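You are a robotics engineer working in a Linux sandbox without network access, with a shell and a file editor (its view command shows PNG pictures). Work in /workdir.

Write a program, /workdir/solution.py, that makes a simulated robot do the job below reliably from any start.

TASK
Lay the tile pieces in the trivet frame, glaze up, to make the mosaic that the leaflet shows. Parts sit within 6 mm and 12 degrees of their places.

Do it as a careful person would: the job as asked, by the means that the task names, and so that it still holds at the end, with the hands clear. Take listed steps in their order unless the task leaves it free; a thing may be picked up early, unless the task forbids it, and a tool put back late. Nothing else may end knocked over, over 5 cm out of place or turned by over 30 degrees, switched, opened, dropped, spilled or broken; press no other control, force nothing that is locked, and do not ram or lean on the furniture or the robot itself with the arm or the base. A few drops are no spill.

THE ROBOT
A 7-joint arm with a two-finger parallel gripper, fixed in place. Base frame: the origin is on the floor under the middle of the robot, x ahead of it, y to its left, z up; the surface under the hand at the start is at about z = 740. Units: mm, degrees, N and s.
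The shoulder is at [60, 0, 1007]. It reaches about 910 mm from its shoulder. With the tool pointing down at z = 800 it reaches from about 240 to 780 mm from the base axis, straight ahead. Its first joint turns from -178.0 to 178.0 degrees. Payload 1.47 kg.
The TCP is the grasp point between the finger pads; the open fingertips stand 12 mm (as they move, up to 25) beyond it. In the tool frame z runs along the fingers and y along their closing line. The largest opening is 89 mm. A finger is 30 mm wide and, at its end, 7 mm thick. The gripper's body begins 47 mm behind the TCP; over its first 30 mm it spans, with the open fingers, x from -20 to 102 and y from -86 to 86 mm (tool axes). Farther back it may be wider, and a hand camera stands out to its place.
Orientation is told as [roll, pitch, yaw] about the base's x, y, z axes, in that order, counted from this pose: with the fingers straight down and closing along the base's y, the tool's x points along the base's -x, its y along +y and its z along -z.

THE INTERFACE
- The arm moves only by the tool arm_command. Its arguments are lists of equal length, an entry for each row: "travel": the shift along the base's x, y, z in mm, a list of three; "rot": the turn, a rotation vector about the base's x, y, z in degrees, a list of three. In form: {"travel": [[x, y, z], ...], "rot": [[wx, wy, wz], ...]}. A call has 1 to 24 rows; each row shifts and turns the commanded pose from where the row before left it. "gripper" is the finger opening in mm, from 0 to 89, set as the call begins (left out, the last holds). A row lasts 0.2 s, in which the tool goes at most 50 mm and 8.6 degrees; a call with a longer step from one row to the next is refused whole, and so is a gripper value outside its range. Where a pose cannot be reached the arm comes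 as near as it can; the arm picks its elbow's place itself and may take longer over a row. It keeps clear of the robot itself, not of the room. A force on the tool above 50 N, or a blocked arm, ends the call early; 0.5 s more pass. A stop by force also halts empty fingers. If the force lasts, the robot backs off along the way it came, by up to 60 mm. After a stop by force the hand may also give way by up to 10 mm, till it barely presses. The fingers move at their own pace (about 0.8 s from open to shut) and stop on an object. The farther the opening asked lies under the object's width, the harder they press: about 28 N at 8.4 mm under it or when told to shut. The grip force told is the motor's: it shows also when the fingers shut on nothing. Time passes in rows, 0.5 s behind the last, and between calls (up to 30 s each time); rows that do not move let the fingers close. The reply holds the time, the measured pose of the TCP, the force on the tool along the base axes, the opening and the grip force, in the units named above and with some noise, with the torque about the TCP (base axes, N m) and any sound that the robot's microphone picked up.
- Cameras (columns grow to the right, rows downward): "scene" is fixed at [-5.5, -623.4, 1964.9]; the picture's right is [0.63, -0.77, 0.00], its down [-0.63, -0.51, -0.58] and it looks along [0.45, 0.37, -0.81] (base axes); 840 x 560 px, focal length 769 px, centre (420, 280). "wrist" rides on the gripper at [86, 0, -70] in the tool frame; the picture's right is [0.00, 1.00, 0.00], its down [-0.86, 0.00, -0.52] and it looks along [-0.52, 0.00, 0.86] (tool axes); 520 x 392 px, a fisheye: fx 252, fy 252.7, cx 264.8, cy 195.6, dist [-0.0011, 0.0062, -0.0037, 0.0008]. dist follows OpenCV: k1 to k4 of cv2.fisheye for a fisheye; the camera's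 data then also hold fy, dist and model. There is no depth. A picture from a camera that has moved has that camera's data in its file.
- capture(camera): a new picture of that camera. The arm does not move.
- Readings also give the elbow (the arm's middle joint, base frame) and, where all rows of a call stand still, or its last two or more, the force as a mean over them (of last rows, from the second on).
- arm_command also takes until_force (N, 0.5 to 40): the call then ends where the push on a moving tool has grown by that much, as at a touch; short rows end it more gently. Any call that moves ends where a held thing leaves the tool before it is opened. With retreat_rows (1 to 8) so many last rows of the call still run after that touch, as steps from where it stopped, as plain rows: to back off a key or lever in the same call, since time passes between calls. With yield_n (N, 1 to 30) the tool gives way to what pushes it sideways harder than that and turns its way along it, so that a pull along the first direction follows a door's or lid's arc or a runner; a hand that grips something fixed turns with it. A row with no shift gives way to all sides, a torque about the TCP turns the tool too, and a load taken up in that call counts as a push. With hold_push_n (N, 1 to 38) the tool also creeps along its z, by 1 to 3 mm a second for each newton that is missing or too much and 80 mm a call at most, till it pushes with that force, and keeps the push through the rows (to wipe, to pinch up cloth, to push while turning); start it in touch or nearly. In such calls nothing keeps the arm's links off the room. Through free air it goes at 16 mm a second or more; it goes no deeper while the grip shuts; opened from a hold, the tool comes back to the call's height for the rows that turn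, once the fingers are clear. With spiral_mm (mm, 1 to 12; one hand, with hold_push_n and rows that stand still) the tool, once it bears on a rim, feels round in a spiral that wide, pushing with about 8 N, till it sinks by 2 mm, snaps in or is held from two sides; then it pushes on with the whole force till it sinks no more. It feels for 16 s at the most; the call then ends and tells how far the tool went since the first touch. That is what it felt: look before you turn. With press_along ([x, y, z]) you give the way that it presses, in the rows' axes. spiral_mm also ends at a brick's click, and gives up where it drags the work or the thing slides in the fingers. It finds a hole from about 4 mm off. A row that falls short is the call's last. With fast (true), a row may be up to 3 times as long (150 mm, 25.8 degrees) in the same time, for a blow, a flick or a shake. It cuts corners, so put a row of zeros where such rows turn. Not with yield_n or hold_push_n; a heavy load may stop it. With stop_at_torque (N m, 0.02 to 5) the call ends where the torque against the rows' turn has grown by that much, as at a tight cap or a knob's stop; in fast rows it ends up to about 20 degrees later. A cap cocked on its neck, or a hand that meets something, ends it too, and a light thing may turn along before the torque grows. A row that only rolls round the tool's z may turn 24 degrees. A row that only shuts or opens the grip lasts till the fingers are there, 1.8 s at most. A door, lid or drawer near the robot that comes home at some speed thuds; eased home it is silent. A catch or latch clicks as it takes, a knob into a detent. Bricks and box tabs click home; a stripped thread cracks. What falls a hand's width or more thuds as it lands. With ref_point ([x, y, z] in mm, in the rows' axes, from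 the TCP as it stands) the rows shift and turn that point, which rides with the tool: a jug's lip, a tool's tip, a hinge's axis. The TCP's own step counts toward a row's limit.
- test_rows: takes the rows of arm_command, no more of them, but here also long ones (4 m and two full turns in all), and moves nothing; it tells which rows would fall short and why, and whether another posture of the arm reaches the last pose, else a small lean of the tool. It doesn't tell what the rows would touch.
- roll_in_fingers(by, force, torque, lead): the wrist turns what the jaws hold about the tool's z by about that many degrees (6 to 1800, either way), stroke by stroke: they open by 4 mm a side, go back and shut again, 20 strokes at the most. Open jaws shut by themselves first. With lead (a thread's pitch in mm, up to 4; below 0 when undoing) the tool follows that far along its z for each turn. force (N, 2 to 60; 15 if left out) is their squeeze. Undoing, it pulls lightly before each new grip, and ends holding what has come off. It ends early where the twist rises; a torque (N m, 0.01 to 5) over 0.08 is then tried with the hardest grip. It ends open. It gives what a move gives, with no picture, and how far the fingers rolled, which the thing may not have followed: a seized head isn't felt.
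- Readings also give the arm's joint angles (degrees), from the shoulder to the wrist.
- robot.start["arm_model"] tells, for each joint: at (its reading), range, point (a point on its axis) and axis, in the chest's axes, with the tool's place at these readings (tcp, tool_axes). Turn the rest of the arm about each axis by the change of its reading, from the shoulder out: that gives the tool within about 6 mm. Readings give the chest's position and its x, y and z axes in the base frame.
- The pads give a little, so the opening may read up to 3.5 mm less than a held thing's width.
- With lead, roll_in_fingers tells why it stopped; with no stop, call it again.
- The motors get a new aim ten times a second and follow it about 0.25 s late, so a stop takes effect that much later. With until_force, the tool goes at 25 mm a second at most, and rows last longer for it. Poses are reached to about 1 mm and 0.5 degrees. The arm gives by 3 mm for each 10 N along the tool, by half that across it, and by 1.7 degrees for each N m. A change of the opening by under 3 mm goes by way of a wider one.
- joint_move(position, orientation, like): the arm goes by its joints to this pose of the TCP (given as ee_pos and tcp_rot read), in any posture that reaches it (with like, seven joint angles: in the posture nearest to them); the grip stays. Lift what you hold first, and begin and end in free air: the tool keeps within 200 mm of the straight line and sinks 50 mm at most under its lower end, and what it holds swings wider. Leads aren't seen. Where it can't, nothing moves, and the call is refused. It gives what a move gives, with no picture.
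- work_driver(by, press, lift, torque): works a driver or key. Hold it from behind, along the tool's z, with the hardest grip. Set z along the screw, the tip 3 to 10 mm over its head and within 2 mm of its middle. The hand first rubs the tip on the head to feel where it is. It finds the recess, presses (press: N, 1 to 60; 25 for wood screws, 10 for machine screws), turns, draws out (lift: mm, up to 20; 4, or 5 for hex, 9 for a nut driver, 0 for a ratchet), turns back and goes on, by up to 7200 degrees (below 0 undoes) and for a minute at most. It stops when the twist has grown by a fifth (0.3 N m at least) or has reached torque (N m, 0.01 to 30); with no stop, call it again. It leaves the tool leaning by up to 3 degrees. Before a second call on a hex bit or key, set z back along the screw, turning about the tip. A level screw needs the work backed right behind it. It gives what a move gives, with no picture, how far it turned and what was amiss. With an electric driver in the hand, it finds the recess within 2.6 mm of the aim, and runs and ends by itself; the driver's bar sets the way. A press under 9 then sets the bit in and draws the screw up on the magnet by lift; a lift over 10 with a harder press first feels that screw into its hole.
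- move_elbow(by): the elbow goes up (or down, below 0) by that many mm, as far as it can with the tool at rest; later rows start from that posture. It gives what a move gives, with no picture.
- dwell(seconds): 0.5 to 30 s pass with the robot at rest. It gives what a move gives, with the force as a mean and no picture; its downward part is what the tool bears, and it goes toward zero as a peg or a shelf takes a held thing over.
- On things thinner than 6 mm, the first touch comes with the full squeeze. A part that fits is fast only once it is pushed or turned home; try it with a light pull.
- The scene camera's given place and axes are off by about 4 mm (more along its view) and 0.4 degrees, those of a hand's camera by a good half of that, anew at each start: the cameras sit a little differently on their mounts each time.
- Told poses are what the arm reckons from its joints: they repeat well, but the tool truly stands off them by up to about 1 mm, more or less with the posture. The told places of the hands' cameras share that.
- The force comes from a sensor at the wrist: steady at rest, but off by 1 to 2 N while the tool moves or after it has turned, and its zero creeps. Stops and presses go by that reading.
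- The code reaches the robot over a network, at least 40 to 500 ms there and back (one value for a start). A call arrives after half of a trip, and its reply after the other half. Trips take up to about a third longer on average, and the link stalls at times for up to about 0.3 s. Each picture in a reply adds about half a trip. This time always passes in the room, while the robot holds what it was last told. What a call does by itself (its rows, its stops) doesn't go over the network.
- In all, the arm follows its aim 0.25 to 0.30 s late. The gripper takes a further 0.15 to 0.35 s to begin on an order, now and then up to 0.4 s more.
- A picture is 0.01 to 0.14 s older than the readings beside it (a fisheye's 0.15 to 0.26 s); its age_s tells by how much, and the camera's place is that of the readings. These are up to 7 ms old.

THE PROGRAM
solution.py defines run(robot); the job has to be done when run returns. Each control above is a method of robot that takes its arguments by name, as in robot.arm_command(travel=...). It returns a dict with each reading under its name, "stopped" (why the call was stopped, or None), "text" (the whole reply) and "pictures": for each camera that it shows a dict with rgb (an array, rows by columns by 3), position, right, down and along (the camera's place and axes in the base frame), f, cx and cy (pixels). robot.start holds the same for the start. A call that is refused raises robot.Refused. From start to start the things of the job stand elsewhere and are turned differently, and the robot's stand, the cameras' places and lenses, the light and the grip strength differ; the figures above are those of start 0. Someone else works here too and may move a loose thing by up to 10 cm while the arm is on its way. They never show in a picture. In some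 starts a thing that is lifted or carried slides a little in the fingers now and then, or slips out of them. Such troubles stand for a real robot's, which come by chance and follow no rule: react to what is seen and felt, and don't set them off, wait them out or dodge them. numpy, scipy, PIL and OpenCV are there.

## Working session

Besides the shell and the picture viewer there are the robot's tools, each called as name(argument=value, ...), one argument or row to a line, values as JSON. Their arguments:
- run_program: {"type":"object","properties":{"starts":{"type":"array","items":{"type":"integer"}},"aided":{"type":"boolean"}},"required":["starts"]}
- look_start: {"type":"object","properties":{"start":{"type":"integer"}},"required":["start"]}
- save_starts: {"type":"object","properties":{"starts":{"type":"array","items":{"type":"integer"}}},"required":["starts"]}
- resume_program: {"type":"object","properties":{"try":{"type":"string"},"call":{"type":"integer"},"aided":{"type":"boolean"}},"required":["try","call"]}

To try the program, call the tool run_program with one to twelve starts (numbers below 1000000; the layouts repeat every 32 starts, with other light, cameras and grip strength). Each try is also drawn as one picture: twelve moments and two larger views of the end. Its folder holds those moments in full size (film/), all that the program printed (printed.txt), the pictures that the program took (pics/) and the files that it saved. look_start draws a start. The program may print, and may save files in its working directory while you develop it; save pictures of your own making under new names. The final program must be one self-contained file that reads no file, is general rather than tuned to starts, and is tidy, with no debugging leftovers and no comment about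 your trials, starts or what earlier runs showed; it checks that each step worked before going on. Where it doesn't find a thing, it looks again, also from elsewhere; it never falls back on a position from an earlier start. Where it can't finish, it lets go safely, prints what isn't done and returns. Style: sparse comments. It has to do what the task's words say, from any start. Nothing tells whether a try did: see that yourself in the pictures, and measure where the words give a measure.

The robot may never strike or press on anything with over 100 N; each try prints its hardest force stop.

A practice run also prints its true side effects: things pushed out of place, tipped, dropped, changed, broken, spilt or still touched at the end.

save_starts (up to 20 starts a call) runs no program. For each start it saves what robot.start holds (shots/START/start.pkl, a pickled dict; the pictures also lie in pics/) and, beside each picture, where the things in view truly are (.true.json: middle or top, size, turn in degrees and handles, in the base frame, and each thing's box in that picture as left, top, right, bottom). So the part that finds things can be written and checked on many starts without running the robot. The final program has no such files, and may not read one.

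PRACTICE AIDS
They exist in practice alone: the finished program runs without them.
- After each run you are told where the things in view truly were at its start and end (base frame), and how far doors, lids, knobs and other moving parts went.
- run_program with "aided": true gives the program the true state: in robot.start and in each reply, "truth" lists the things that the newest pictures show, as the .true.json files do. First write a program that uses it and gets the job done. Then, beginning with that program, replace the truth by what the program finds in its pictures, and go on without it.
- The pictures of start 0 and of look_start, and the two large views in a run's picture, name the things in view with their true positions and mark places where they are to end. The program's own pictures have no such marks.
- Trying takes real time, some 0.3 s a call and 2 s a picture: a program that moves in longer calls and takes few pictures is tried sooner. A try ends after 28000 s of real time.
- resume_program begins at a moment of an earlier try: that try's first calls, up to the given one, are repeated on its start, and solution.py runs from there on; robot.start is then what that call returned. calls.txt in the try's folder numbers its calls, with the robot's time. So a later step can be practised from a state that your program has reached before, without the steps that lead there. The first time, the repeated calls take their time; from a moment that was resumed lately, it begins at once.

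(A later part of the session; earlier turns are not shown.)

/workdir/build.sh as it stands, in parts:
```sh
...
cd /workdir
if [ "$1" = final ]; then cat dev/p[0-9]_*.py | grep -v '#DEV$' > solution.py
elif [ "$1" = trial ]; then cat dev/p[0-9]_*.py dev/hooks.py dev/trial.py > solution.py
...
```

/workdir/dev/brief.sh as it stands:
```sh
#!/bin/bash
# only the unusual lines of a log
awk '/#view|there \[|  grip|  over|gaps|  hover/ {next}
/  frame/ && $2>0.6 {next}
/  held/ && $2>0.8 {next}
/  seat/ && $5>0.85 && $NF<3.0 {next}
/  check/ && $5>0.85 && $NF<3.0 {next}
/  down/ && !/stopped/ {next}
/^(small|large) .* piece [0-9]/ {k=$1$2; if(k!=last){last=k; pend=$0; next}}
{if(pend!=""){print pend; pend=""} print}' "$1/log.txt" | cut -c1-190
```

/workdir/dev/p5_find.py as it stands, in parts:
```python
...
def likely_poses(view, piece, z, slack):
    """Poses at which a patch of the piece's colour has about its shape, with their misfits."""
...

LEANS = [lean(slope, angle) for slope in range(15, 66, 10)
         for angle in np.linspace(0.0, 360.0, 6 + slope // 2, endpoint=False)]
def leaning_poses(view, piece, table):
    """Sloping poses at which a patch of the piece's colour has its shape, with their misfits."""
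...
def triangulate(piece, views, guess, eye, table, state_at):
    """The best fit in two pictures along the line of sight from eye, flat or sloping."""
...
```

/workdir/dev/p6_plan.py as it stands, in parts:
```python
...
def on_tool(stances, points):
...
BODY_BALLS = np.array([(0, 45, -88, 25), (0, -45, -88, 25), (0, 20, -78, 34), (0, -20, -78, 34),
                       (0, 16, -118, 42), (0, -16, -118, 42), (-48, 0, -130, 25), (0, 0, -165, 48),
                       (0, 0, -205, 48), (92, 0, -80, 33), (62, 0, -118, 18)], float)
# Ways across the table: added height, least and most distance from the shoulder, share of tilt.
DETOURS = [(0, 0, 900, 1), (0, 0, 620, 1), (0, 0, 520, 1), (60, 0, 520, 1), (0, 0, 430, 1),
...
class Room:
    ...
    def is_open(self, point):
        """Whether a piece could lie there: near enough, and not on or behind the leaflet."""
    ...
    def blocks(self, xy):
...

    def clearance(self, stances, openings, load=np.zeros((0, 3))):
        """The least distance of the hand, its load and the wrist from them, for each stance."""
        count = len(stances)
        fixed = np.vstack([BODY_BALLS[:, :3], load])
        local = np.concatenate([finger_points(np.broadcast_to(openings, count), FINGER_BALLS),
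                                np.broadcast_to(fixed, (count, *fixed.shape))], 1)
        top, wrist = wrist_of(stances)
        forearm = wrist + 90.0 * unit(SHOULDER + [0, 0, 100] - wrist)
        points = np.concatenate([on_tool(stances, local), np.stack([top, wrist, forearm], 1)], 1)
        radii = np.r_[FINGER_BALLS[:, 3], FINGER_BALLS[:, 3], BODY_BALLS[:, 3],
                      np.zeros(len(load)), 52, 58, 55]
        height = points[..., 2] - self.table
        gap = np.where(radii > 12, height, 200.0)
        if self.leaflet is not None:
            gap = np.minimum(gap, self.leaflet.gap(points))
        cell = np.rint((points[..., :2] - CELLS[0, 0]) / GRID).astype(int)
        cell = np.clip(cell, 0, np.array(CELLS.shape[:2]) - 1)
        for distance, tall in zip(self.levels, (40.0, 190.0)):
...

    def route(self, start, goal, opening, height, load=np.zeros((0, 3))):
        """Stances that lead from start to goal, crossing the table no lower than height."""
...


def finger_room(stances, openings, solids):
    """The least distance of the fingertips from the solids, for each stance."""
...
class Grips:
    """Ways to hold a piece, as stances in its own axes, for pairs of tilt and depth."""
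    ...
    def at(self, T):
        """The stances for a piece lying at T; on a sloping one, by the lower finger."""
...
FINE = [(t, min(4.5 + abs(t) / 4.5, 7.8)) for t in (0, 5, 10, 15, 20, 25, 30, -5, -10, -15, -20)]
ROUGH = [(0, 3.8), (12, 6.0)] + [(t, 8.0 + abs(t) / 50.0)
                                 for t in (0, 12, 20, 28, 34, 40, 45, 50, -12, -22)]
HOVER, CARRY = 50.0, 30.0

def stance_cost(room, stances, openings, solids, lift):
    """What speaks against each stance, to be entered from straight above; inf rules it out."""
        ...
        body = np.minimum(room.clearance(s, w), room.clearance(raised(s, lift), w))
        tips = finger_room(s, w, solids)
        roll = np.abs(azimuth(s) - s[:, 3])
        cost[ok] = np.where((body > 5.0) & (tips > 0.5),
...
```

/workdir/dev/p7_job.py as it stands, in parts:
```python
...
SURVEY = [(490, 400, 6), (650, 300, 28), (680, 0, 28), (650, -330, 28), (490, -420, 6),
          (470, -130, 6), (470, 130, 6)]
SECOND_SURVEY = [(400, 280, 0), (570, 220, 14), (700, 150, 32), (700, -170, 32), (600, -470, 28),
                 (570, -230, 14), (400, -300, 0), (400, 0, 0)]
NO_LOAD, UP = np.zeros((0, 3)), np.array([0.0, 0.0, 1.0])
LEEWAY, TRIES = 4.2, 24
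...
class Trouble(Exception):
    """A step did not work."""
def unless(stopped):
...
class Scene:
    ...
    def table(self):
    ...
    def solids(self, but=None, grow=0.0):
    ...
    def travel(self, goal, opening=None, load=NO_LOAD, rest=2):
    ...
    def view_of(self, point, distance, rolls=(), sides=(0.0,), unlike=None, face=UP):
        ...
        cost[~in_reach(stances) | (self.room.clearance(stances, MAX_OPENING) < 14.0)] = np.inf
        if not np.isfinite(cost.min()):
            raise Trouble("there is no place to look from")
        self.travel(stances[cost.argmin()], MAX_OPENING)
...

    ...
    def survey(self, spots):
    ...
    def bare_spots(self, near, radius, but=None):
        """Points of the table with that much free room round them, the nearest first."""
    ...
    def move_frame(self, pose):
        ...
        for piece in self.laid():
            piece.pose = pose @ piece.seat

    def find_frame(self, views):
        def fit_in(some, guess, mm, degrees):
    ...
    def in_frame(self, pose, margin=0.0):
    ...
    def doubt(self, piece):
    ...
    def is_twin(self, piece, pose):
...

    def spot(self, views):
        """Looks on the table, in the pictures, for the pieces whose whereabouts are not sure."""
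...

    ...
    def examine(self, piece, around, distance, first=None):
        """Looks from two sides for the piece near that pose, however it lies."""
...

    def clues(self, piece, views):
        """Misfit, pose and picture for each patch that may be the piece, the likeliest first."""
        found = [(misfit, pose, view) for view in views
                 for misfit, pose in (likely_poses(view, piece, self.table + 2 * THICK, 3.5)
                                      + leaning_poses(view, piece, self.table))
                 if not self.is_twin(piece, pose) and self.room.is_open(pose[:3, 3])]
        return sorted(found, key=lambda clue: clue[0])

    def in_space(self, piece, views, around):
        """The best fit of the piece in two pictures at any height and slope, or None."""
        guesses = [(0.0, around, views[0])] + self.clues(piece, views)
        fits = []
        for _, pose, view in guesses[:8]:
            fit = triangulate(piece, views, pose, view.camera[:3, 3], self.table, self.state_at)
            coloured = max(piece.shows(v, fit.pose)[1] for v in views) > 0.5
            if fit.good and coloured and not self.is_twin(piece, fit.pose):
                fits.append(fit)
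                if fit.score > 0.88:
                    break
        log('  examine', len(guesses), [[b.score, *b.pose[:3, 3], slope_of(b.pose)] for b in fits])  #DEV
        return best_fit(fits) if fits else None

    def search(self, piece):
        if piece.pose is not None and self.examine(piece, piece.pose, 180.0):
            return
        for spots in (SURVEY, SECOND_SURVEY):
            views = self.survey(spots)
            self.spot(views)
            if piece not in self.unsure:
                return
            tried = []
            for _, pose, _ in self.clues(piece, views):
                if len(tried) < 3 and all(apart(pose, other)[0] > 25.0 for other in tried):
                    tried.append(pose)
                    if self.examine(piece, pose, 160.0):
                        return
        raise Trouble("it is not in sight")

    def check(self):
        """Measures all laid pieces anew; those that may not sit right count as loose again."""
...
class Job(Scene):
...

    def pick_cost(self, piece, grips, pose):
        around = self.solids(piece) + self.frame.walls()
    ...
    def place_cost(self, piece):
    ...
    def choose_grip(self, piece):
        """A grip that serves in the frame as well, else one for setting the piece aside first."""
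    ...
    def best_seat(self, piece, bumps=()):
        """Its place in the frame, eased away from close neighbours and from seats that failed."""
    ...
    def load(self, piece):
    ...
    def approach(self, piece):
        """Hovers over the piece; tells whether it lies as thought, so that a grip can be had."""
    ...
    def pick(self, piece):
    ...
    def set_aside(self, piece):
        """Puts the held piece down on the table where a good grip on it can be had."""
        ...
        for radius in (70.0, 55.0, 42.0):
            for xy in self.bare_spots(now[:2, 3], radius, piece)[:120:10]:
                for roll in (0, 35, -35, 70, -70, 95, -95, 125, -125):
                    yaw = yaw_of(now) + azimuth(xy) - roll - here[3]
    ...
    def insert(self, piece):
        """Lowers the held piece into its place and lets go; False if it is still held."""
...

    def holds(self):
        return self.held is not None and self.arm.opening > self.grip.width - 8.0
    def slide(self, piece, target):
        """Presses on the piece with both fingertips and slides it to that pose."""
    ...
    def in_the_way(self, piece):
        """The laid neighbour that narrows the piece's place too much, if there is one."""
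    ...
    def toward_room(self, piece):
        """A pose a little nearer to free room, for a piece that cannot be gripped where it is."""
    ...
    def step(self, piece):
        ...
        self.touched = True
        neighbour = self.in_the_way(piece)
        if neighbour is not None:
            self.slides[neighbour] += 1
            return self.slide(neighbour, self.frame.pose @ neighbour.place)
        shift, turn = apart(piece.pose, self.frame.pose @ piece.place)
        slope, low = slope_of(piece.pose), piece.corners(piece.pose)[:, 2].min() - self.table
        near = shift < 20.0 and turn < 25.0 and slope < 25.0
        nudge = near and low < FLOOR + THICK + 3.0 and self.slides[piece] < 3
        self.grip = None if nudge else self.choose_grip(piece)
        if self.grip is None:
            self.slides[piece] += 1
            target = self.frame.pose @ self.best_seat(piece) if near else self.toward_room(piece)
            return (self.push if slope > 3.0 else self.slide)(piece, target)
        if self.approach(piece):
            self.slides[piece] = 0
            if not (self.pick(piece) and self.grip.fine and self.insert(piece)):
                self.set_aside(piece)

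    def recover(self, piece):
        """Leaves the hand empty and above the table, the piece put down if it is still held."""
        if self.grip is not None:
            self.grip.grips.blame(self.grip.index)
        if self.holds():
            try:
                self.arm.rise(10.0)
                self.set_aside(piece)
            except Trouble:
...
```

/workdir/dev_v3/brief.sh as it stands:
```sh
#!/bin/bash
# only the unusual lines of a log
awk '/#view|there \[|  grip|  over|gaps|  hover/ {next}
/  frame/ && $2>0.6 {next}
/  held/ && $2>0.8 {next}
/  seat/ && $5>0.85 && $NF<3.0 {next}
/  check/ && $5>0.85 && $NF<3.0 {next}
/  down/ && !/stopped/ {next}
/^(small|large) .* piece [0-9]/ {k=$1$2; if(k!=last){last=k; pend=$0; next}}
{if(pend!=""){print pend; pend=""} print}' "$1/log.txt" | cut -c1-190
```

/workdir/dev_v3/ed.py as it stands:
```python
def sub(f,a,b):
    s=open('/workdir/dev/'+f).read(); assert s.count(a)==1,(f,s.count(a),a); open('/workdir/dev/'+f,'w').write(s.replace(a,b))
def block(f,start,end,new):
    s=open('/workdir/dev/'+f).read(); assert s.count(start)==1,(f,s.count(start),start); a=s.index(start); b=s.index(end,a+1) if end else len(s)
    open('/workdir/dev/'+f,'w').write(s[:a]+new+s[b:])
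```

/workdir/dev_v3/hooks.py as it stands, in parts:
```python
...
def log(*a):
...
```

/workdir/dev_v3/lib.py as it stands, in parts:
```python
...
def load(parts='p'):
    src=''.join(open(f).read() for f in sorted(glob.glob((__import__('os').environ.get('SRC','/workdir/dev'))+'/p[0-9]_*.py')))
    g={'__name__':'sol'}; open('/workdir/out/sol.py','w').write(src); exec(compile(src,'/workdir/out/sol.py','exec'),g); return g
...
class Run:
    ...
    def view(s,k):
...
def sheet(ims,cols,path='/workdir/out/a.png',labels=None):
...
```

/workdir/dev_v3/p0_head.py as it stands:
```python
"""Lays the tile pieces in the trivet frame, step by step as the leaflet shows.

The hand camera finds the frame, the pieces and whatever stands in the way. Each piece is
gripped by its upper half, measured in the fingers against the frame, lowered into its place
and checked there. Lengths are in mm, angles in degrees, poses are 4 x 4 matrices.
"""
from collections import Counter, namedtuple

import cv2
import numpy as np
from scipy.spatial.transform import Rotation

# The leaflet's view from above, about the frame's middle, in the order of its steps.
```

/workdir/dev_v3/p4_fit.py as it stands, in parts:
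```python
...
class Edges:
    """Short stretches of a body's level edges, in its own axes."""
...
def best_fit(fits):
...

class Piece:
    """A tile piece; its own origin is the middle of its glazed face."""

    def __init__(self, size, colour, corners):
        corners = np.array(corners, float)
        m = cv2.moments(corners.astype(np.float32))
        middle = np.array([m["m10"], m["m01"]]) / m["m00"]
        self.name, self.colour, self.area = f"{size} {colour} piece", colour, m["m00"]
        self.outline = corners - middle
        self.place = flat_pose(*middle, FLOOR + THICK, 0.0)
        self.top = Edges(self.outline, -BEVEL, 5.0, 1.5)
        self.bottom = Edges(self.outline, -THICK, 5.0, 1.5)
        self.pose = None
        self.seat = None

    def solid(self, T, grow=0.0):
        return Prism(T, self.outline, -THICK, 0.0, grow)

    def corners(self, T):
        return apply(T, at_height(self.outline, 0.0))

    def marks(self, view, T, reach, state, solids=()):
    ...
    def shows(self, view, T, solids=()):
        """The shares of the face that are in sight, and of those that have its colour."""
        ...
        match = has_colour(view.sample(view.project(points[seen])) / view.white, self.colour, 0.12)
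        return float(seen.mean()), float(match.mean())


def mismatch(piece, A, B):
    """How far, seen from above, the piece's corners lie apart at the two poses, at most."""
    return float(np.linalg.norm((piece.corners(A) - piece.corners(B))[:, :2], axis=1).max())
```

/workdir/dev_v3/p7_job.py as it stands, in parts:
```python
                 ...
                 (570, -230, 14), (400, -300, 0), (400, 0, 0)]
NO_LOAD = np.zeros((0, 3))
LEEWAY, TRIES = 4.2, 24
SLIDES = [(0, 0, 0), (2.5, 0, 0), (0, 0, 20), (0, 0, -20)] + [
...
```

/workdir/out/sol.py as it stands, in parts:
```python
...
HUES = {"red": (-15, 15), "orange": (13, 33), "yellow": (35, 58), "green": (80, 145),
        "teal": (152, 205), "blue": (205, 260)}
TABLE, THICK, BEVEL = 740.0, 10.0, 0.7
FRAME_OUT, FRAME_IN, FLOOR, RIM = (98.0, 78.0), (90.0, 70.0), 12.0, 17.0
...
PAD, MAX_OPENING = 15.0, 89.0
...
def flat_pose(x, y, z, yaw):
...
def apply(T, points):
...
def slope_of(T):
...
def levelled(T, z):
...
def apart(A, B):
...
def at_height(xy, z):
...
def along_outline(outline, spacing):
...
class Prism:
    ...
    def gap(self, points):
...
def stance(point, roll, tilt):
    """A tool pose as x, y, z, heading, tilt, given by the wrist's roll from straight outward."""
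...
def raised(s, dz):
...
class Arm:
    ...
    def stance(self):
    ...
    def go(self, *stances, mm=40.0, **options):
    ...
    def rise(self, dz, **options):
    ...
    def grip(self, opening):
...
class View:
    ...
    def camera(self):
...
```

```bash
cd /workdir; for s in 10 18; do echo "=== $s"; dev/brief.sh runs/017_start$s | grep -v "^  slid \|^  update" | cut -c1-150; done
```

```text
=== 10
  find [355 0 0 44] [[680.33 33.03] [611.47 746.76] [591.61 630.53] [695.19 2.63]]
touch 739.84 [0.10 -0.20 0.80]
calib 0.77 [681.18 34.62 739.84] -101.47
missing []
large green piece 50.70
TRIAL dropped large green piece [106.13 0.89]
  TROUBLE trial drop
large green piece 77.50
  seat large green piece 0.58 drift [7.64 -3.16] 4.46 off 159.03
  examine 11 [[1.00 656.96 -77.68 760.24 23.73]]
large green piece 81.10
  TROUBLE the fingers met something
large green piece 93.20
  examine 8 [[0.99 656.50 -76.76 759.36 21.99]]
large green piece 97.20
  aside 615.00 -270.00 None [-0.20 0.00 -0.20]
large green piece 122.30
  seat large green piece 0.98 drift [-2.56 -1.37] 0.38 off 3.09
small yellow piece 149.30
  slide large green piece [0.74 -2.84] -0.32 [749.99 57.69 788.49 -24.75 8.00] 34.65 True [-0.09 -0.19 -0.09 -0.38 -0.10] [-0.20 0.00 0.60]
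small yellow piece 170.70
small red piece 196.70
  aside 675.00 225.00 None [-0.30 0.10 -0.10]
small red piece 221.20
TRIAL dropped small red piece [-92.60 -8.07]
  TROUBLE trial drop
small red piece 240.80
  seat small red piece 0.52 drift [1.17 -1.76] 0.94 off 177.51
  examine 10 [[0.92 690.01 128.69 767.37 0.80]]
small red piece 245.20
  seat small red piece 0.82 drift [0.05 -0.11] 0.00 off 0.74
  examine 10 [[0.98 720.70 -46.16 763.16 1.92]]
small white piece 277.30
TRIAL dropped small white piece [93.76 55.39]
  TROUBLE trial drop
small white piece 296.40
  seat small white piece 0.50 drift [8.24 4.40] -9.72 off 68.69
  examine 15 [[0.70 727.59 62.25 738.04 82.88] [0.74 494.46 27.46 746.91 52.89] [0.86 716.02 132.20 739.27 38.19] [0.69 728.77 74.74 746.65 31.78] [0.
small white piece 300.00
small white piece 308.60
  seat small white piece 0.52 drift [-0.91 1.09] 6.18 off 162.54
  examine 13 [[0.79 618.16 411.08 767.39 64.58] [0.71 589.21 308.06 751.30 12.74] [0.68 583.32 320.67 746.04 30.69] [0.71 589.20 308.07 751.29 12.46] 
small white piece 312.40
  TROUBLE it is out of reach
small white piece 312.40
  examine 8 [[0.96 569.60 584.45 770.33 35.75]]
small white piece 325.10
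  TROUBLE it is out of reach
small white piece 331.40
  examine 6 []
  TROUBLE there is no place to look from
small white piece 363.90
  examine 7 []
  examine 7 [[0.71 419.63 230.38 744.50 26.26] [0.74 415.83 236.26 750.14 6.88] [0.81 204.55 -148.26 768.25 60.63] [0.76 415.41 235.29 748.39 14.83] [
small white piece 406.40
  TROUBLE it is out of reach
small white piece 406.40
  examine 24 []
  examine 8 [[0.74 416.77 237.10 749.39 7.69] [0.74 419.60 229.84 744.80 25.87] [0.70 396.80 41.20 749.15 12.04] [0.73 420.70 200.00 772.85 18.80] [0.
small white piece 457.10
small white piece 470.90
  examine 7 []
  examine 7 [[0.72 415.26 239.02 748.72 7.40] [0.70 404.09 240.69 744.88 24.54] [0.77 434.79 195.36 773.29 10.36] [0.68 415.35 238.55 746.68 15.31]]
small white piece 512.00
small white piece 524.30
  examine 9 [[0.73 184.59 390.55 744.03 16.18] [0.68 168.03 377.15 740.00 24.56] [0.71 186.41 390.14 745.28 14.62] [0.73 168.69 378.77 734.97 40.08] [
small white piece 529.10
small white piece 540.10
  examine 1 []
  examine 8 [[0.70 414.86 240.33 747.77 6.37] [0.75 415.13 241.27 747.22 7.86] [0.65 418.09 286.15 720.54 25.48]]
small white piece 574.40
small white piece 585.50
  examine 3 []
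  examine 6 [[0.70 490.98 343.63 749.95 2.43]]
small white piece 621.10
small white piece 632.20
  examine 10 [[0.67 314.69 518.12 752.85 17.41] [0.77 326.09 525.95 752.42 24.07]]
small white piece 635.80
small white piece 646.80
  examine 2 []
  TROUBLE there is no place to look from
small white piece 675.30
  examine 1 []
  examine 1 []
  TROUBLE there is no place to look from
small blue piece 712.90
TRIAL dropped small blue piece [-0.84 31.66]
  TROUBLE trial drop
small blue piece 734.10
  seat small blue piece 0.68 drift [0.24 -5.49] -1.42 off 27.26
  examine 7 [[1.00 710.94 27.32 767.53 14.70]]
small blue piece 737.60
  push small blue piece [701.58 37.76 766.76] [0.72 -0.69] 15.00 [696.58 53.34 784.65 93.37 8.00] False [-0.18 -0.14 -2.85 -0.01 -0.10] [-0.20 0.30 0.
  pushed False [14.22 -13.64 -0.05 -0.01 -0.10] [-0.10 -0.20 0.00]
  seat small blue piece 1.00 drift [10.84 5.16] -9.05 off 9.85
small blue piece 761.50
  slide small blue piece [8.28 1.40] -3.63 [714.14 4.31 788.75 -88.63 8.00] 27.43 True [0.76 0.29 0.05 0.30 0.20] [-0.10 -0.20 0.60]
large white piece 785.40
TRIAL dropped large white piece [-6.05 5.96]
  TROUBLE trial drop
large white piece 806.80
  seat large white piece 0.56 drift [-7.05 -1.96] -2.96 off 27.28
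  examine 16 [[0.70 685.48 41.97 768.87 13.23] [1.00 686.68 47.94 767.78 13.01]]
large white piece 810.50
  push large white piece [665.60 29.03 772.54] [0.84 0.55] 15.00 [653.30 17.54 784.65 -132.26 8.00] False [-0.70 -0.14 -2.35 -0.16 -0.20] [0.00 -0.30 
  pushed False [15.20 11.16 -0.35 -0.16 -0.30] [-0.10 -0.10 0.10]
  seat large white piece 0.41 drift [-6.78 8.73] 12.89 off 11.21
  examine 13 [[1.00 696.37 59.61 766.44 10.74]]
large white piece 831.80
  push large white piece [676.63 58.39 766.30] [1.00 -0.07] 8.13 [660.36 50.22 784.65 -129.59 8.00] False [0.14 0.68 -3.05 -0.18 0.00] [0.10 0.00 0.20
  pushed False [11.64 -1.02 -0.95 -0.20 0.00] [-0.20 0.10 0.00]
large yellow piece 878.10
TRIAL dropped large yellow piece [22.65 -25.68]
  TROUBLE trial drop
large yellow piece 899.80
  seat large yellow piece 1.00 drift [1.86 1.77] 1.16 off 24.20
large yellow piece 903.40
  slide large yellow piece [11.34 -10.75] 14.21 [652.80 27.36 788.26 91.54 8.00] 32.38 True [0.70 -0.66 0.14 0.00 0.00] [0.00 0.10 0.50]
  seat large yellow piece 1.00 drift [1.40 -1.82] -5.27 off 5.22
large yellow piece 927.20
  slide large yellow piece [1.41 0.91] 5.43 [665.41 -6.80 788.13 -74.60 8.00] 30.97 True [0.49 0.00 0.47 -0.17 0.10] [-0.50 0.40 0.20]
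  seat large yellow piece 1.00 drift [0.67 -0.68] -3.19 off 3.12
large teal piece 951.30
  slide large yellow piece [1.13 0.64] 3.17 [666.04 -6.43 788.63 -74.57 8.00] 32.53 True [0.86 -0.27 -0.03 -0.10 -0.10] [-0.30 0.00 0.80]
  seat large yellow piece 1.00 drift [-1.43 -1.50] -1.86 off 3.15
large teal piece 969.10
large red piece 997.50
TRIAL dropped large red piece [-70.16 -79.73]
  TROUBLE trial drop
large red piece 1018.50
  seat large red piece 0.36 drift [5.61 -5.05] -8.07 off 43.04
  examine 3 [[0.99 596.83 116.11 758.19 24.90]]
large red piece 1022.10
  aside 675.00 210.00 None [-0.20 -0.10 -0.40]
large red piece 1045.20
large orange piece 1068.10
TRIAL dropped large orange piece [-95.98 -62.49]
  TROUBLE trial drop
large orange piece 1086.30
  seat large orange piece 0.38 drift [-0.97 0.81] -1.11 off 103.21
  examine 7 [[1.00 637.71 158.41 761.54 23.60]]
large orange piece 1089.90
  aside 675.00 210.00 None [-0.40 -0.10 0.40]
large orange piece 1113.70
small orange piece 1136.80
large blue piece 1163.80
  slide large yellow piece [1.26 -1.52] 1.85 [664.89 -0.44 790.30 -74.35 16.00] 32.47 True [0.01 -0.66 -0.40 -0.11 0.00] [0.00 0.00 0.80]
large blue piece 1183.80
TRIAL dropped large blue piece [68.79 -21.46]
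  TROUBLE trial drop
large blue piece 1202.90
  seat large blue piece 0.44 drift [4.55 -5.19] 2.83 off 60.44
  examine 11 [[0.98 645.09 -28.92 771.83 1.08]]
large blue piece 1207.50
small green piece 1232.60
TRIAL dropped small green piece [-9.46 -89.52]
  TROUBLE trial drop
small green piece 1256.00
  examine 5 [[1.00 585.95 67.74 756.54 29.79]]
small green piece 1259.70
  aside 675.00 210.00 None [0.00 0.00 0.10]
small green piece 1283.40
=== 18
  find [398 98 0] [[607.82 75.80] [589.32 52.88] [667.37 518.85]]
touch 739.24 [-0.50 -0.60 0.10]
calib 0.77 [604.80 75.38 739.24] -85.60
missing []
large green piece 49.30
TRIAL dropped large green piece [42.68 74.06]
  TROUBLE trial drop
large green piece 71.80
  seat large green piece 0.67 drift [1.10 -2.65] 1.30 off 87.05
  examine 10 [[0.99 681.98 36.86 765.85 1.03]]
large green piece 75.30
small yellow piece 102.00
TRIAL dropped small yellow piece [-13.19 -84.17]
  TROUBLE trial drop
small yellow piece 123.50
  seat small yellow piece 0.48 drift [4.49 -9.05] -5.57 off 151.42
  examine 11 [[0.96 505.01 75.43 758.96 20.01]]
small yellow piece 127.90
  aside 450.00 120.00 None [-0.30 -0.10 -0.10]
small yellow piece 153.40
small white piece 203.30
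TRIAL dropped small white piece [101.80 -9.65]
  TROUBLE trial drop
small white piece 223.50
  seat small white piece 0.39 drift [8.72 0.46] 7.95 off 93.77
  examine 5 [[0.91 602.59 -37.20 757.48 33.18]]
small white piece 226.90
  aside 450.00 120.00 None [0.50 0.10 -0.20]
small white piece 251.60
small blue piece 279.60
  TROUBLE the fingers shut on nothing
small blue piece 292.10
  examine 13 [[1.00 756.03 123.47 749.55 0.85]]
small blue piece 295.70
TRIAL dropped small blue piece [1.72 63.39]
  TROUBLE trial drop
small blue piece 314.90
  seat small blue piece 0.58 drift [4.57 2.22] 8.65 off 24.86
  examine 9 [[1.00 671.25 76.22 769.77 11.95]]
small blue piece 319.60
  aside 450.00 120.00 stopped in row 5: the force on the tool changed by as much as was asked; the commanded pose now lies on the row's line, as far a
small blue piece 344.20
large white piece 373.80
TRIAL dropped large white piece [104.90 24.99]
  TROUBLE trial drop
large white piece 393.30
  seat large white piece 0.45 drift [7.00 -5.10] 5.70 off 143.41
  examine 12 [[0.95 634.24 -36.67 759.87 25.36]]
large white piece 397.90
  aside 450.00 120.00 None [-0.10 -0.40 -0.50]
large white piece 427.10
small teal piece 451.30
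TRIAL dropped small teal piece [-91.42 -11.43]
  TROUBLE trial drop
small teal piece 471.00
  seat small teal piece 0.59 drift [4.71 0.42] -2.66 off 27.18
  examine 11 [[0.99 585.43 159.52 764.57 10.14]]
small teal piece 475.60
  push small teal piece [562.77 185.24 769.39] [0.50 -0.86] 15.00 [570.10 195.29 784.05 35.23 8.00] True [0.10 -0.19 -0.85 0.17 0.10] [-0.20 0.00 0.50
  pushed True [4.40 -6.79 2.65 0.07 0.10] [-0.40 0.20 2.60]
  seat small teal piece 0.41 drift [1.21 1.81] 18.81 off 16.62
  examine 3 [[1.00 589.86 186.00 757.66 37.21]]
small teal piece 495.10
  TROUBLE the fingers met something
small teal piece 504.80
  examine 3 [[1.00 590.51 186.10 757.93 36.85]]
small teal piece 508.70
  TROUBLE the fingers met something
small teal piece 517.00
  examine 3 [[1.00 590.35 186.25 758.73 37.12]]
small teal piece 521.10
  aside 450.00 135.00 None [-0.20 -0.40 -0.20]
small teal piece 542.90
large yellow piece 566.50
large teal piece 595.10
TRIAL dropped large teal piece [90.84 -32.55]
  TROUBLE trial drop
large teal piece 612.90
  seat large teal piece 0.55 drift [-7.42 0.38] 0.39 off 49.30
  examine 6 [[1.00 579.40 -13.63 765.99 11.44]]
large teal piece 616.30
  aside 450.00 120.00 None [-0.60 -0.10 0.00]
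large teal piece 640.90
large red piece 664.90
TRIAL dropped large red piece [-26.10 -1.56]
  TROUBLE trial drop
large red piece 687.10
  seat large red piece 0.53 drift [-1.40 -1.73] 3.40 off 63.72
  examine 9 [[1.00 603.39 103.31 771.02 0.33]]
large red piece 690.60
small orange piece 743.40
TRIAL dropped small orange piece [34.84 -14.02]
  TROUBLE trial drop
small orange piece 769.70
  seat small orange piece 0.50 drift [3.28 -5.30] -4.19 off 40.45
  examine 5 [[0.99 593.65 41.88 771.45 1.43]]
small orange piece 773.70
large blue piece 798.10
TRIAL dropped large blue piece [65.63 -42.10]
  TROUBLE trial drop
large blue piece 818.10
  seat large blue piece 0.55 drift [-7.66 6.77] 7.53 off 36.61
  examine 11 [[1.00 570.03 9.02 771.28 0.80]]
large blue piece 823.00
small green piece 850.40
TRIAL dropped small green piece [40.27 -79.01]
  TROUBLE trial drop
small green piece 870.00
  seat small green piece 0.30 drift [-2.07 -4.49] 15.28 off 68.59
  examine 1 []
  TROUBLE it is not in sight
small green piece 918.00
  seat small green piece 0.23 drift [-4.97 -7.62] 6.51 off 67.10
  examine 1 []
  TROUBLE it is not in sight
small green piece 967.90
  seat small green piece 0.21 drift [-6.37 -8.60] 12.71 off 65.59
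  examine 1 []
  TROUBLE it is not in sight
small green piece 1018.10
  seat small green piece 0.32 drift [-4.41 -6.45] 14.32 off 67.40
  examine 1 []
  TROUBLE it is not in sight
```

```bash
cd /workdir && ls runs/017_start10/film | head -20
```

```text
00_0s.png
01_51s.png
02_86s.png
03_138s.png
04_197s.png
05_309s.png
06_442s.png
07_648s.png
08_760s.png
09_938s.png
10_1095s.png
11_1320s.png
```

```bash
cd /workdir && grep -n -A8 "TRIAL dropped small white" runs/017_start10/log.txt | cut -c1-100; grep -n -A5 "TRIAL dropped small green" runs/017_start18/log.txt | cut -c1-100; python - <<'E'
import sys,re; sys.path.insert(0,'/workdir/dev')
from lib import *
ims=[];lab=[]
for run,key in (('017_start10','TRIAL dropped small white'),('017_start18','TRIAL dropped small green')):
    L=open(f'/workdir/runs/{run}/log.txt').read(); ks=[int(k) for k in re.findall(r'#view (\d+)',L[L.index(key):])[:2]]
    r=Run(run)
    for k in ks:
        v=r.view(k); ims.append(v.rgb); lab.append(f'{run} {k}')
        print(k,[(t['name'],t['centre'],t['size'],t['yaw'],{a:b for a,b in t.items() if a not in('name','centre','size','yaw','box')}) for t in v.truth if 'tile' in t['name'] and np.hypot(*(np.array(t['centre'][:2])-((718,-113) if '10' in run[-2:] else (474,31))))<25])
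sheet(ims,2,labels=lab)
E
```

```text
148:TRIAL dropped small white piece [93.76 55.39]
149-  TROUBLE trial drop
150-small white piece 296.40
151-    #view 44
152-    #view 45
153-  frame 0.86 141 [0.27 0.18] 0.76 0.39
154-  frame 0.87 127 [0.04 0.10] 0.36 0.31
155-  seat small white piece 0.50 drift [8.24 4.40] -9.72 off 68.69
156-  examine 15 [[0.70 727.59 62.25 738.04 82.88] [0.74 494.46 27.46 746.91 52.89] [0.86 716.02 132
527:TRIAL dropped small green piece [40.27 -79.01]
528-  TROUBLE trial drop
529-small green piece 870.00
530-    #view 140
531-    #view 141
532-  frame 0.98 293 [0.22 0.53] -0.04 0.02
44 [('small tile piece', [718.0, -113.0, 745.0], [36.0, 53.0, 10.0], 63.0, {'tilt': 180, 'foot_top_z': [740.0, 750.0]})]
45 [('small tile piece', [718.0, -113.0, 745.0], [36.0, 53.0, 10.0], 63.0, {'tilt': 180, 'foot_top_z': [740.0, 750.0]})]
140 [('small tile piece', [474.0, 31.0, 745.0], [45.0, 37.0, 10.0], -119.0, {'tilt': 180, 'foot_top_z': [740.0, 750.0]})]
141 [('small tile piece', [474.0, 31.0, 745.0], [45.0, 37.0, 10.0], -119.0, {'tilt': 180, 'foot_top_z': [740.0, 750.0]})]
```

View /workdir/out/a.png

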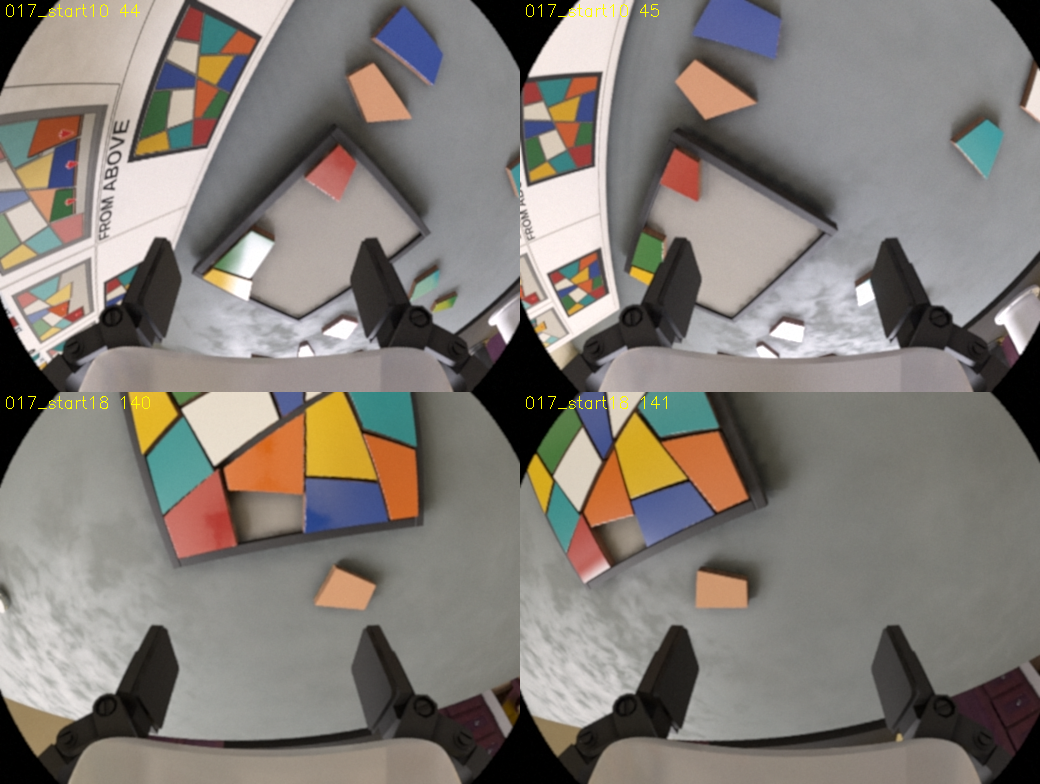

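```bash
cd /workdir && cp -r dev dev_v4 && grep -h "  examine" runs/01[1-5]_*/log.txt runs/017_start15/log.txt runs/017_start18/log.txt | grep -o "\[\[.*" | python -c "
import sys,re
s=sorted(max(float(x) for x in re.findall(r'\[([01]\.\d\d) ',l)) for l in sys.stdin); print(len(s),s[:15])"; grep -n "self.fine\|self.rough\|is_twin\|\.colour" dev/p*.py
```

```text
72 [0.86, 0.89, 0.89, 0.89, 0.89, 0.89, 0.89, 0.91, 0.91, 0.91, 0.92, 0.93, 0.93, 0.95, 0.96]
dev/p4_fit.py:174:        self.name, self.colour, self.area = f"{size} {colour} piece", colour, m["m00"]
dev/p4_fit.py:196:        shade = 1.0 if self.colour == "white" else 0.3
dev/p4_fit.py:222:        match = has_colour(view.sample(view.project(points[seen])) / view.white, self.colour, 0.12)
dev/p5_find.py:56:    for ring, area in blobs(view, piece.colour, z):
dev/p5_find.py:80:    for ring, area in blobs(view, piece.colour, z):
dev/p7_job.py:218:    def is_twin(self, piece, pose):
dev/p7_job.py:219:        return any(p.colour == piece.colour and p is not piece and p not in self.unsure
dev/p7_job.py:224:        colours = {p.colour for p in self.unsure}
dev/p7_job.py:226:                 for piece in self.pieces if piece.colour in colours and piece.seat is None
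dev/p7_job.py:229:            if piece in self.unsure and not (self.in_frame(pose, 5.0) or self.is_twin(piece, pose)):
dev/p7_job.py:289:                 if not self.is_twin(piece, pose) and self.room.is_open(pose[:3, 3])]
dev/p7_job.py:299:            if fit.good and coloured and not self.is_twin(piece, fit.pose):
dev/p7_job.py:340:        self.fine = {p: Grips(p, FINE, False) for p in self.pieces}
dev/p7_job.py:341:        self.rough = {}
dev/p7_job.py:354:        grips = self.fine[piece]
dev/p7_job.py:362:        grips, placing = self.fine[piece], self.place_cost(piece)
dev/p7_job.py:367:            if piece not in self.rough:
dev/p7_job.py:368:                self.rough[piece] = Grips(piece, ROUGH, True)
dev/p7_job.py:369:            other = self.pick_cost(piece, self.rough[piece], piece.pose)
dev/p7_job.py:371:                grips, cost = self.rough[piece], other
dev/p7_job.py:376:        fine = grips is self.fine[piece]
dev/p7_job.py:505:                        again = self.pick_cost(piece, self.fine[piece],
```

```bash
cd /workdir && grep -n HUES dev/p*.py && python - <<'E'
import sys; sys.path.insert(0,'dev')
from ed import *
import glob
hf=[f[4:] for f in glob.glob('dev/p[0-9]_*.py') if 'HUES = ' in open(f).read()][0]
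sub(hf,'''"blue": (205, 260)}''','''"blue": (205, 260), "clay": (10, 36)}''')

# --- piece with two faces
block('p4_fit.py','''class Piece:''','''    def solid(self, T, grow=0.0):''','''class Piece:
    """A tile piece; its own origin is the middle of its upper face."""

    def __init__(self, size, glaze, corners):
        corners = np.array(corners, float)
        m = cv2.moments(corners.astype(np.float32))
        middle = np.array([m["m10"], m["m01"]]) / m["m00"]
        self.name, self.area = f"{size} {glaze} piece", m["m00"]
        self.place = flat_pose(*middle, FLOOR + THICK, 0.0)
        front = corners - middle
        self.faces = [(colour, outline, Edges(outline, -BEVEL, 5.0, 1.5),
                       Edges(outline, -THICK, 5.0, 1.5))
                      for colour, outline in ((glaze, front), ("clay", front[::-1] * [1, -1]))]
        self.pose = self.seat = None
        self.lie(False)

    def lie(self, face_down):
        self.face_down = face_down
        self.colour, self.outline, self.top, self.bottom = self.faces[face_down]

''')
sub('p4_fit.py','''shade = 1.0 if self.colour == "white" else 0.3''','''shade = 1.0 if self.colour in ("white", "clay") else 0.3''')
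sub('p5_find.py','range(15, 66, 10)','range(15, 91, 10)')

# --- clearance of the hand's body from known solids
sub('p6_plan.py','''    def clearance(self, stances, openings, load=np.zeros((0, 3))):''','''    def clearance(self, stances, openings, load=NO_LOAD):''')
sub('p6_plan.py','''opening, height, load=np.zeros((0, 3))):''','''opening, height, load=NO_LOAD):''')
sub('p6_plan.py','''# Ways across the table''','''NO_LOAD = np.zeros((0, 3))
# Ways across the table''')
sub('p7_job.py','''NO_LOAD, UP = np.zeros((0, 3)), np.array([0.0, 0.0, 1.0])''','''UP = np.array([0.0, 0.0, 1.0])''')
sub('p6_plan.py','''        tips = finger_room(s, w, solids)
''','''        balls = on_tool(s, BODY_BALLS[:, :3])
        for solid in solids:
            body = np.minimum(body, (solid.gap(balls) - BODY_BALLS[:, 3]).min(1) + 3.0)
        tips = finger_room(s, w, solids)
''')
sub('p6_plan.py','''HOVER, CARRY = 50.0, 30.0''','''STEEP, OVERTURNED = [(62, 8.9)], -50.0
HOVER, CARRY = 50.0, 30.0''')

# --- finding
block('p7_job.py','''    def is_twin(self''','''    def spot(self''','''    def is_other(self, piece, pose):
        """Whether what is seen at that pose is rather another piece, known to lie there."""
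        return any(apart(p.pose, pose)[0] < 28.0 if p.colour == piece.colour or piece.face_down
                   else apart(p.pose, pose)[0] < 15.0 and abs(p.pose[2, 3] - pose[2, 3]) < 3.0
                   for p in self.pieces if p is not piece and p not in self.unsure)

    def may_rest(self, piece, pose):
        """Whether the piece could lie so: flat or on edge on the table, or else propped up."""
        ring = along_outline(piece.outline, 5.0)
        under = apply(pose, at_height(np.vstack([ring, ring / 2]), -THICK))
        low = under[:, 2].min() - self.table
        propped = min(s.gap(under).min() for s in [self.frame.solid()] + self.solids(piece)) < 5.0
        return low > -4.0 and (propped or low < 4.0 and not 10.0 < slope_of(pose) < 80.0)

''')
sub('p7_job.py','''(self.in_frame(pose, 5.0) or self.is_twin(piece, pose))''','''(self.in_frame(pose, 5.0) or self.is_other(piece, pose))''')
sub('p7_job.py','''        piece.pose = pose
        piece.seat = seat if flat and mismatch(piece, seat, piece.place) < LEEWAY else None
''','''        right = flat and not piece.face_down and mismatch(piece, seat, piece.place) < LEEWAY
        piece.pose, piece.seat = pose, seat if right else None
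''')
block('p7_job.py','''    def clues(self''','''    def check(self''','''    def clues(self, piece, views):
        """Misfit, pose and picture for each patch that may be the piece, the likeliest first."""
        found = [(misfit, pose, view) for view in views
                 for misfit, pose in (likely_poses(view, piece, self.table + 2 * THICK, 3.5)
                                      + leaning_poses(view, piece, self.table))
                 if not self.is_other(piece, pose) and self.room.is_open(pose[:3, 3])]
        return sorted(found, key=lambda clue: clue[0])

    def in_space(self, piece, views, around):
        """The best fit of the piece in two pictures at any height and slope, or None."""
        fits = []
        for _, pose, view in [(0.0, around, views[0])] + self.clues(piece, views)[:7]:
            fit = triangulate(piece, views, pose, view.camera[:3, 3], self.table, self.state_at)
            coloured = max(piece.shows(v, fit.pose)[1] for v in views) > 0.5
            if (fit.good and fit.score > 0.78 and fit.distance < 340.0 and coloured
                    and self.may_rest(piece, fit.pose) and not self.is_other(piece, fit.pose)):
                fits.append(fit)
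                if fit.score > 0.88:
                    break
        log('  examine', piece.colour, [[b.score, *b.pose[:3, 3], slope_of(b.pose)] for b in fits])  #DEV
        return best_fit(fits) if fits else None

    def search(self, piece):
        if piece.pose is not None and self.examine(piece, piece.pose, 180.0):
            return
        for spots in (SURVEY, SECOND_SURVEY):
            views = self.survey(spots)
            self.spot(views)
            if piece not in self.unsure:
                return
            for face_down in (True, False):
                piece.lie(face_down)
                clues += self.clues(piece, views)
        raise Trouble("it is not in sight")

''')
E
sed -n '/def examine/,/def clues/p' dev/p7_job.py
```

```text
dev/p1_geom.py:1:HUES = {"red": (-15, 15), "orange": (13, 33), "yellow": (35, 58), "green": (80, 145),
dev/p5_find.py:13:    low, high = HUES[name]
    def examine(self, piece, around, distance, first=None):
        """Looks from two sides for the piece near that pose, however it lies."""
        self.doubt(piece)
        views = self.two_views(around[:3, 3], distance, first, around[:3, 2])
        flat = None
        if self.in_frame(around, 10.0) and self.align(views, [piece.solid(around, 2.0)]):
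            self.update_seats(views[1], piece)
            flat = self.on_floor(piece, views, around)
            seat = inv(self.frame.pose) @ flat.pose  #DEV
            log('  seat', piece.name, flat.score, 'drift', seat[:2, 3] - (inv(self.frame.pose) @ around)[:2, 3], wrap(yaw_of(flat.pose) - yaw_of(around)), 'off', mismatch(piece, seat, piece.place))  #DEV
            flat = flat if flat.good else None
        free = None if flat and flat.score > 0.85 else self.in_space(piece, views, around)
        if flat and not (free and free.merit > flat.merit + 0.25):
            self.accept(piece, flat.pose)
        elif free:
            pose = free.pose
            for z in self.table + THICK + np.array([0.0, THICK, FLOOR, FLOOR + THICK]):
                if np.abs(piece.corners(pose)[:, 2] - z).max() < 2.4 and abs(pose[2, 3] - z) < 1.5:
                    pose = piece.fit(views, levelled(pose, z), FLAT, NEAR, self.state_at(pose)).pose
                    break
            self.accept(piece, pose)
        return piece not in self.unsure

    def clues(self, piece, views):
```

```bash
cd /workdir && python - <<'E'
import sys; sys.path.insert(0,'dev')
from ed import *
sub('p0_head.py','''from collections import Counter, namedtuple
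''','''from collections import Counter, namedtuple
from contextlib import suppress
''')
sub('p7_job.py','''            flat = flat if flat.good else None
        free = None if flat and flat.score > 0.85 else self.in_space(piece, views, around)
''','''            if not (flat.good and (flat.score > 0.85 or piece.coloured(views, flat.pose))):
                flat = None
        free = None if flat and flat.score > 0.85 else self.in_space(piece, views, around)
        if not (flat or free):
            piece.lie(not piece.face_down)
            free = self.in_space(piece, views, around)
            if not free:
                piece.lie(not piece.face_down)
''')
sub('p7_job.py','''            coloured = max(piece.shows(v, fit.pose)[1] for v in views) > 0.5
            if (fit.good and fit.score > 0.78 and fit.distance < 340.0 and coloured
                    and self.may_rest''','''            sound = fit.good and fit.score > 0.78 and fit.distance < 340.0
            if (sound and piece.coloured(views, fit.pose)
                    and self.may_rest''')
sub('p7_job.py','''            if (sound and piece.coloured(views, fit.pose)
                    and self.may_rest(piece, fit.pose) and not self.is_other(piece, fit.pose)):''','''            if (sound and piece.coloured(views, fit.pose) and self.may_rest(piece, fit.pose)
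                    and not self.is_other(piece, fit.pose)):''')
sub('p4_fit.py','''        return float(seen.mean()), float(match.mean())
''','''        return float(seen.mean()), float(match.mean())

    def coloured(self, views, T):
        return any(self.shows(view, T)[1] > 0.5 for view in views)
''')
block('p7_job.py','''            self.spot(views)
            if piece not in self.unsure:
                return
            for face_down''','''        raise Trouble("it is not in sight")
''','''            clues, tried = [], []
            for face_down in (True, False):
                piece.lie(face_down)
                clues += self.clues(piece, views)
            self.spot(views)
            for _, pose, _ in sorted(clues, key=lambda clue: clue[0]):
                fresh = len(tried) < 4 and all(apart(pose, other)[0] > 25.0 for other in tried)
                if fresh and piece in self.unsure:
                    tried.append(pose)
                    with suppress(Trouble):
                        self.examine(piece, pose, 160.0)
            if piece not in self.unsure:
                return
''')
sub('p7_job.py','''        found = [(misfit, pose, view) for view in views
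''','''        found = [(misfit + self.room.blocks(pose[:2, 3]), pose, view) for view in views
''')

# --- job
sub('p7_job.py','''        self.fine = {p: Grips(p, FINE, False) for p in self.pieces}
        self.rough = {}
''','''        self.known_grips = {}
''')
sub('p7_job.py','''    def pick_cost(self''','''    def grips(self, piece, fine=True):
        """Fine grips serve to lay the piece or to turn it over, the others to set it aside."""
        key = (piece, piece.face_down, fine)
        if key not in self.known_grips:
            settings = ROUGH if not fine else STEEP if piece.face_down else FINE
            self.known_grips[key] = Grips(piece, settings, settings is not FINE)
        return self.known_grips[key]

    def pick_cost(self''')
sub('p7_job.py','''        grips = self.fine[piece]
        stances = grips.at(self.frame.pose''','''        if piece.face_down:
            return 0.0
        grips = self.grips(piece)
        stances = grips.at(self.frame.pose''')
sub('p7_job.py','grips, placing = self.fine[piece], self.place_cost(piece)','grips, placing = self.grips(piece), self.place_cost(piece)')
block('p7_job.py','''            if piece not in self.rough:''','''        if not np.isfinite(cost.min()):
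            return None''','''            other = self.pick_cost(piece, self.grips(piece, False), piece.pose)
            if other.min() + 6.0 < cost.min():
                grips, cost = self.grips(piece, False), other
''')
sub('p7_job.py','fine = grips is self.fine[piece]','fine = grips is self.grips(piece)')
sub('p7_job.py','again = self.pick_cost(piece, self.fine[piece],','again = self.pick_cost(piece, self.grips(piece),')
sub('p7_job.py','''            for xy in self.bare_spots(now[:2, 3], radius, piece)[:120:10]:
''','''            spots = self.bare_spots(now[:2, 3], radius, piece)
            for xy in [*spots[:120:10], *spots[120::max(len(spots) // 16, 1)]]:
''')
sub('p7_job.py','''    def holds(self):''','''    def turn_over(self, piece):
        """Swings the held piece past upright and lets it tip onto its back, close to the table."""
        arm, here = self.arm, self.arm.stance
        wide = min(arm.opening + 24.0, MAX_OPENING)
        spots = self.bare_spots(here[:2], 50.0, piece)[::3]
        if not len(spots):
            return False
        stances = np.array([stance((*xy, self.table + 62.0), roll, OVERTURNED)
                            for xy in spots for roll in range(-60, 61, 30)])
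        around = self.solids(piece) + [self.frame.solid()]
        cost = stance_cost(self.room, stances, wide, around, HOVER)
        cost += np.linalg.norm(stances[:, :2] - here[:2], axis=1) / 60.0
        if not np.isfinite(cost.min()):
            return False
        low = stances[cost.argmin()]
        unless(arm.rise(self.table + 115.0 - here[2], mm=15.0))
        self.travel(raised(low, HOVER), load=self.load(piece), rest=0)
        stopped = arm.go(low, mm=5.0, until_force=4.0)
        log('  overturn', low, stopped, arm.stance - low, arm.state['joint angles'], slope_of(arm.pose @ self.held), apply(arm.pose, self.load(piece))[:, 2].min() - self.table)  #DEV
        piece.pose = levelled(arm.pose @ self.held, self.table + THICK)
        self.held = None
        arm.grip(wide)
        arm.rise(HOVER, mm=10.0)
        piece.lie(False)
        self.doubt(piece)
        return True

    def holds(self):''')
block('p7_job.py','''        neighbour = self.in_the_way(piece)
''','''    def recover(self''','''        shift, turn = apart(piece.pose, self.frame.pose @ piece.place)
        slope, low = slope_of(piece.pose), piece.corners(piece.pose)[:, 2].min() - self.table
        if slope > 60.0:
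            return self.topple(piece)
        neighbour = None if piece.face_down else self.in_the_way(piece)
        if neighbour is not None:
            self.slides[neighbour] += 1
            return self.slide(neighbour, self.frame.pose @ neighbour.place)
        near = shift < 20.0 and turn < 25.0 and slope < 25.0 and not piece.face_down
        nudge = near and low < FLOOR + THICK + 3.0 and self.slides[piece] < 3
        self.grip = None if nudge else self.choose_grip(piece)
        if self.grip is None:
            self.slides[piece] += 1
            target = self.frame.pose @ self.best_seat(piece) if near else self.toward_room(piece)
            return (self.push if slope > 3.0 else self.slide)(piece, target)
        if self.approach(piece):
            self.slides[piece] = 0
            finish = self.turn_over if piece.face_down else self.insert
            if not (self.pick(piece) and self.grip.fine and finish(piece)):
                self.set_aside(piece)

''')
E
sed -n '/    def push/,/    def see_result/p' dev/p7_job.py
```

```text
    def push(self, piece, target):
        """Nudges the raised side of a sloping piece toward that pose, so that it drops flat."""
        arm, solid = self.arm, piece.solid(piece.pose)
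        ring = at_height(along_outline(piece.outline, 4.0), 0.0)
        edge = apply(piece.pose, ring)
        moves, inward = (apply(target, ring) - edge)[:, :2], unit((piece.pose[:3, 3] - edge)[:, :2])
        k = ((moves * inward).sum(1) + 0.6 * edge[:, 2]).argmax()
        way = np.r_[unit(inward[k] + 0.4 * unit(moves[k])), 0.0, 0.0, 0.0]
        length = np.clip(moves[k] @ way[:2] + 0.7, 2.5, 15.0)
        levels = self.table + 1.5 + np.array([RIM, FLOOR + THICK])
        stances = np.vstack([by_tips(leaning_stances([*edge[k, :2], z]), 0.0) for z in levels])
        cost = 0.2 * stances[:, 4] + np.repeat([0.0, 3.0], len(stances) // 2)
        for _ in range(50):
            inside = finger_room(stances, 0.0, [solid]) < 0.0
            stances[inside] -= 0.5 * way
            cost[inside] += 0.5
        around = self.solids(piece) + self.frame.walls()
        for along in (-4.0, length):
            cost += stance_cost(self.room, stances + along * way, 0.0, around, HOVER)
        if not np.isfinite(cost.min()):
            raise Trouble("it is out of reach")
        start = stances[cost.argmin()] - 4.0 * way
        self.travel(raised(start, 45.0), 0.0)
        unless(arm.go(raised(start, 10.0), mm=5.0, until_force=4.0))
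        touched = arm.go(raised(start, -2.2), mm=1.0, until_force=2.5)
        log('  push', piece.name, edge[k], way[:2], length, start, bool(touched), arm.stance - start, arm.state['ft_force'])  #DEV
        if not touched or arm.stance[2] < start[2] + 1.0:
            arm.rise(2.0)
            arm.shift(flat_pose(*(4.0 + length) * way[:3], 0.0) @ arm.pose, mm=1.5, until_force=4.0)
            log('  pushed', bool(arm.state['stopped']), arm.stance - start, arm.state['ft_force'])  #DEV
            arm.shift(flat_pose(*-1.5 * way[:3], 0.0) @ arm.pose)
        self.see_result(piece)

    def see_result(self, piece):
```

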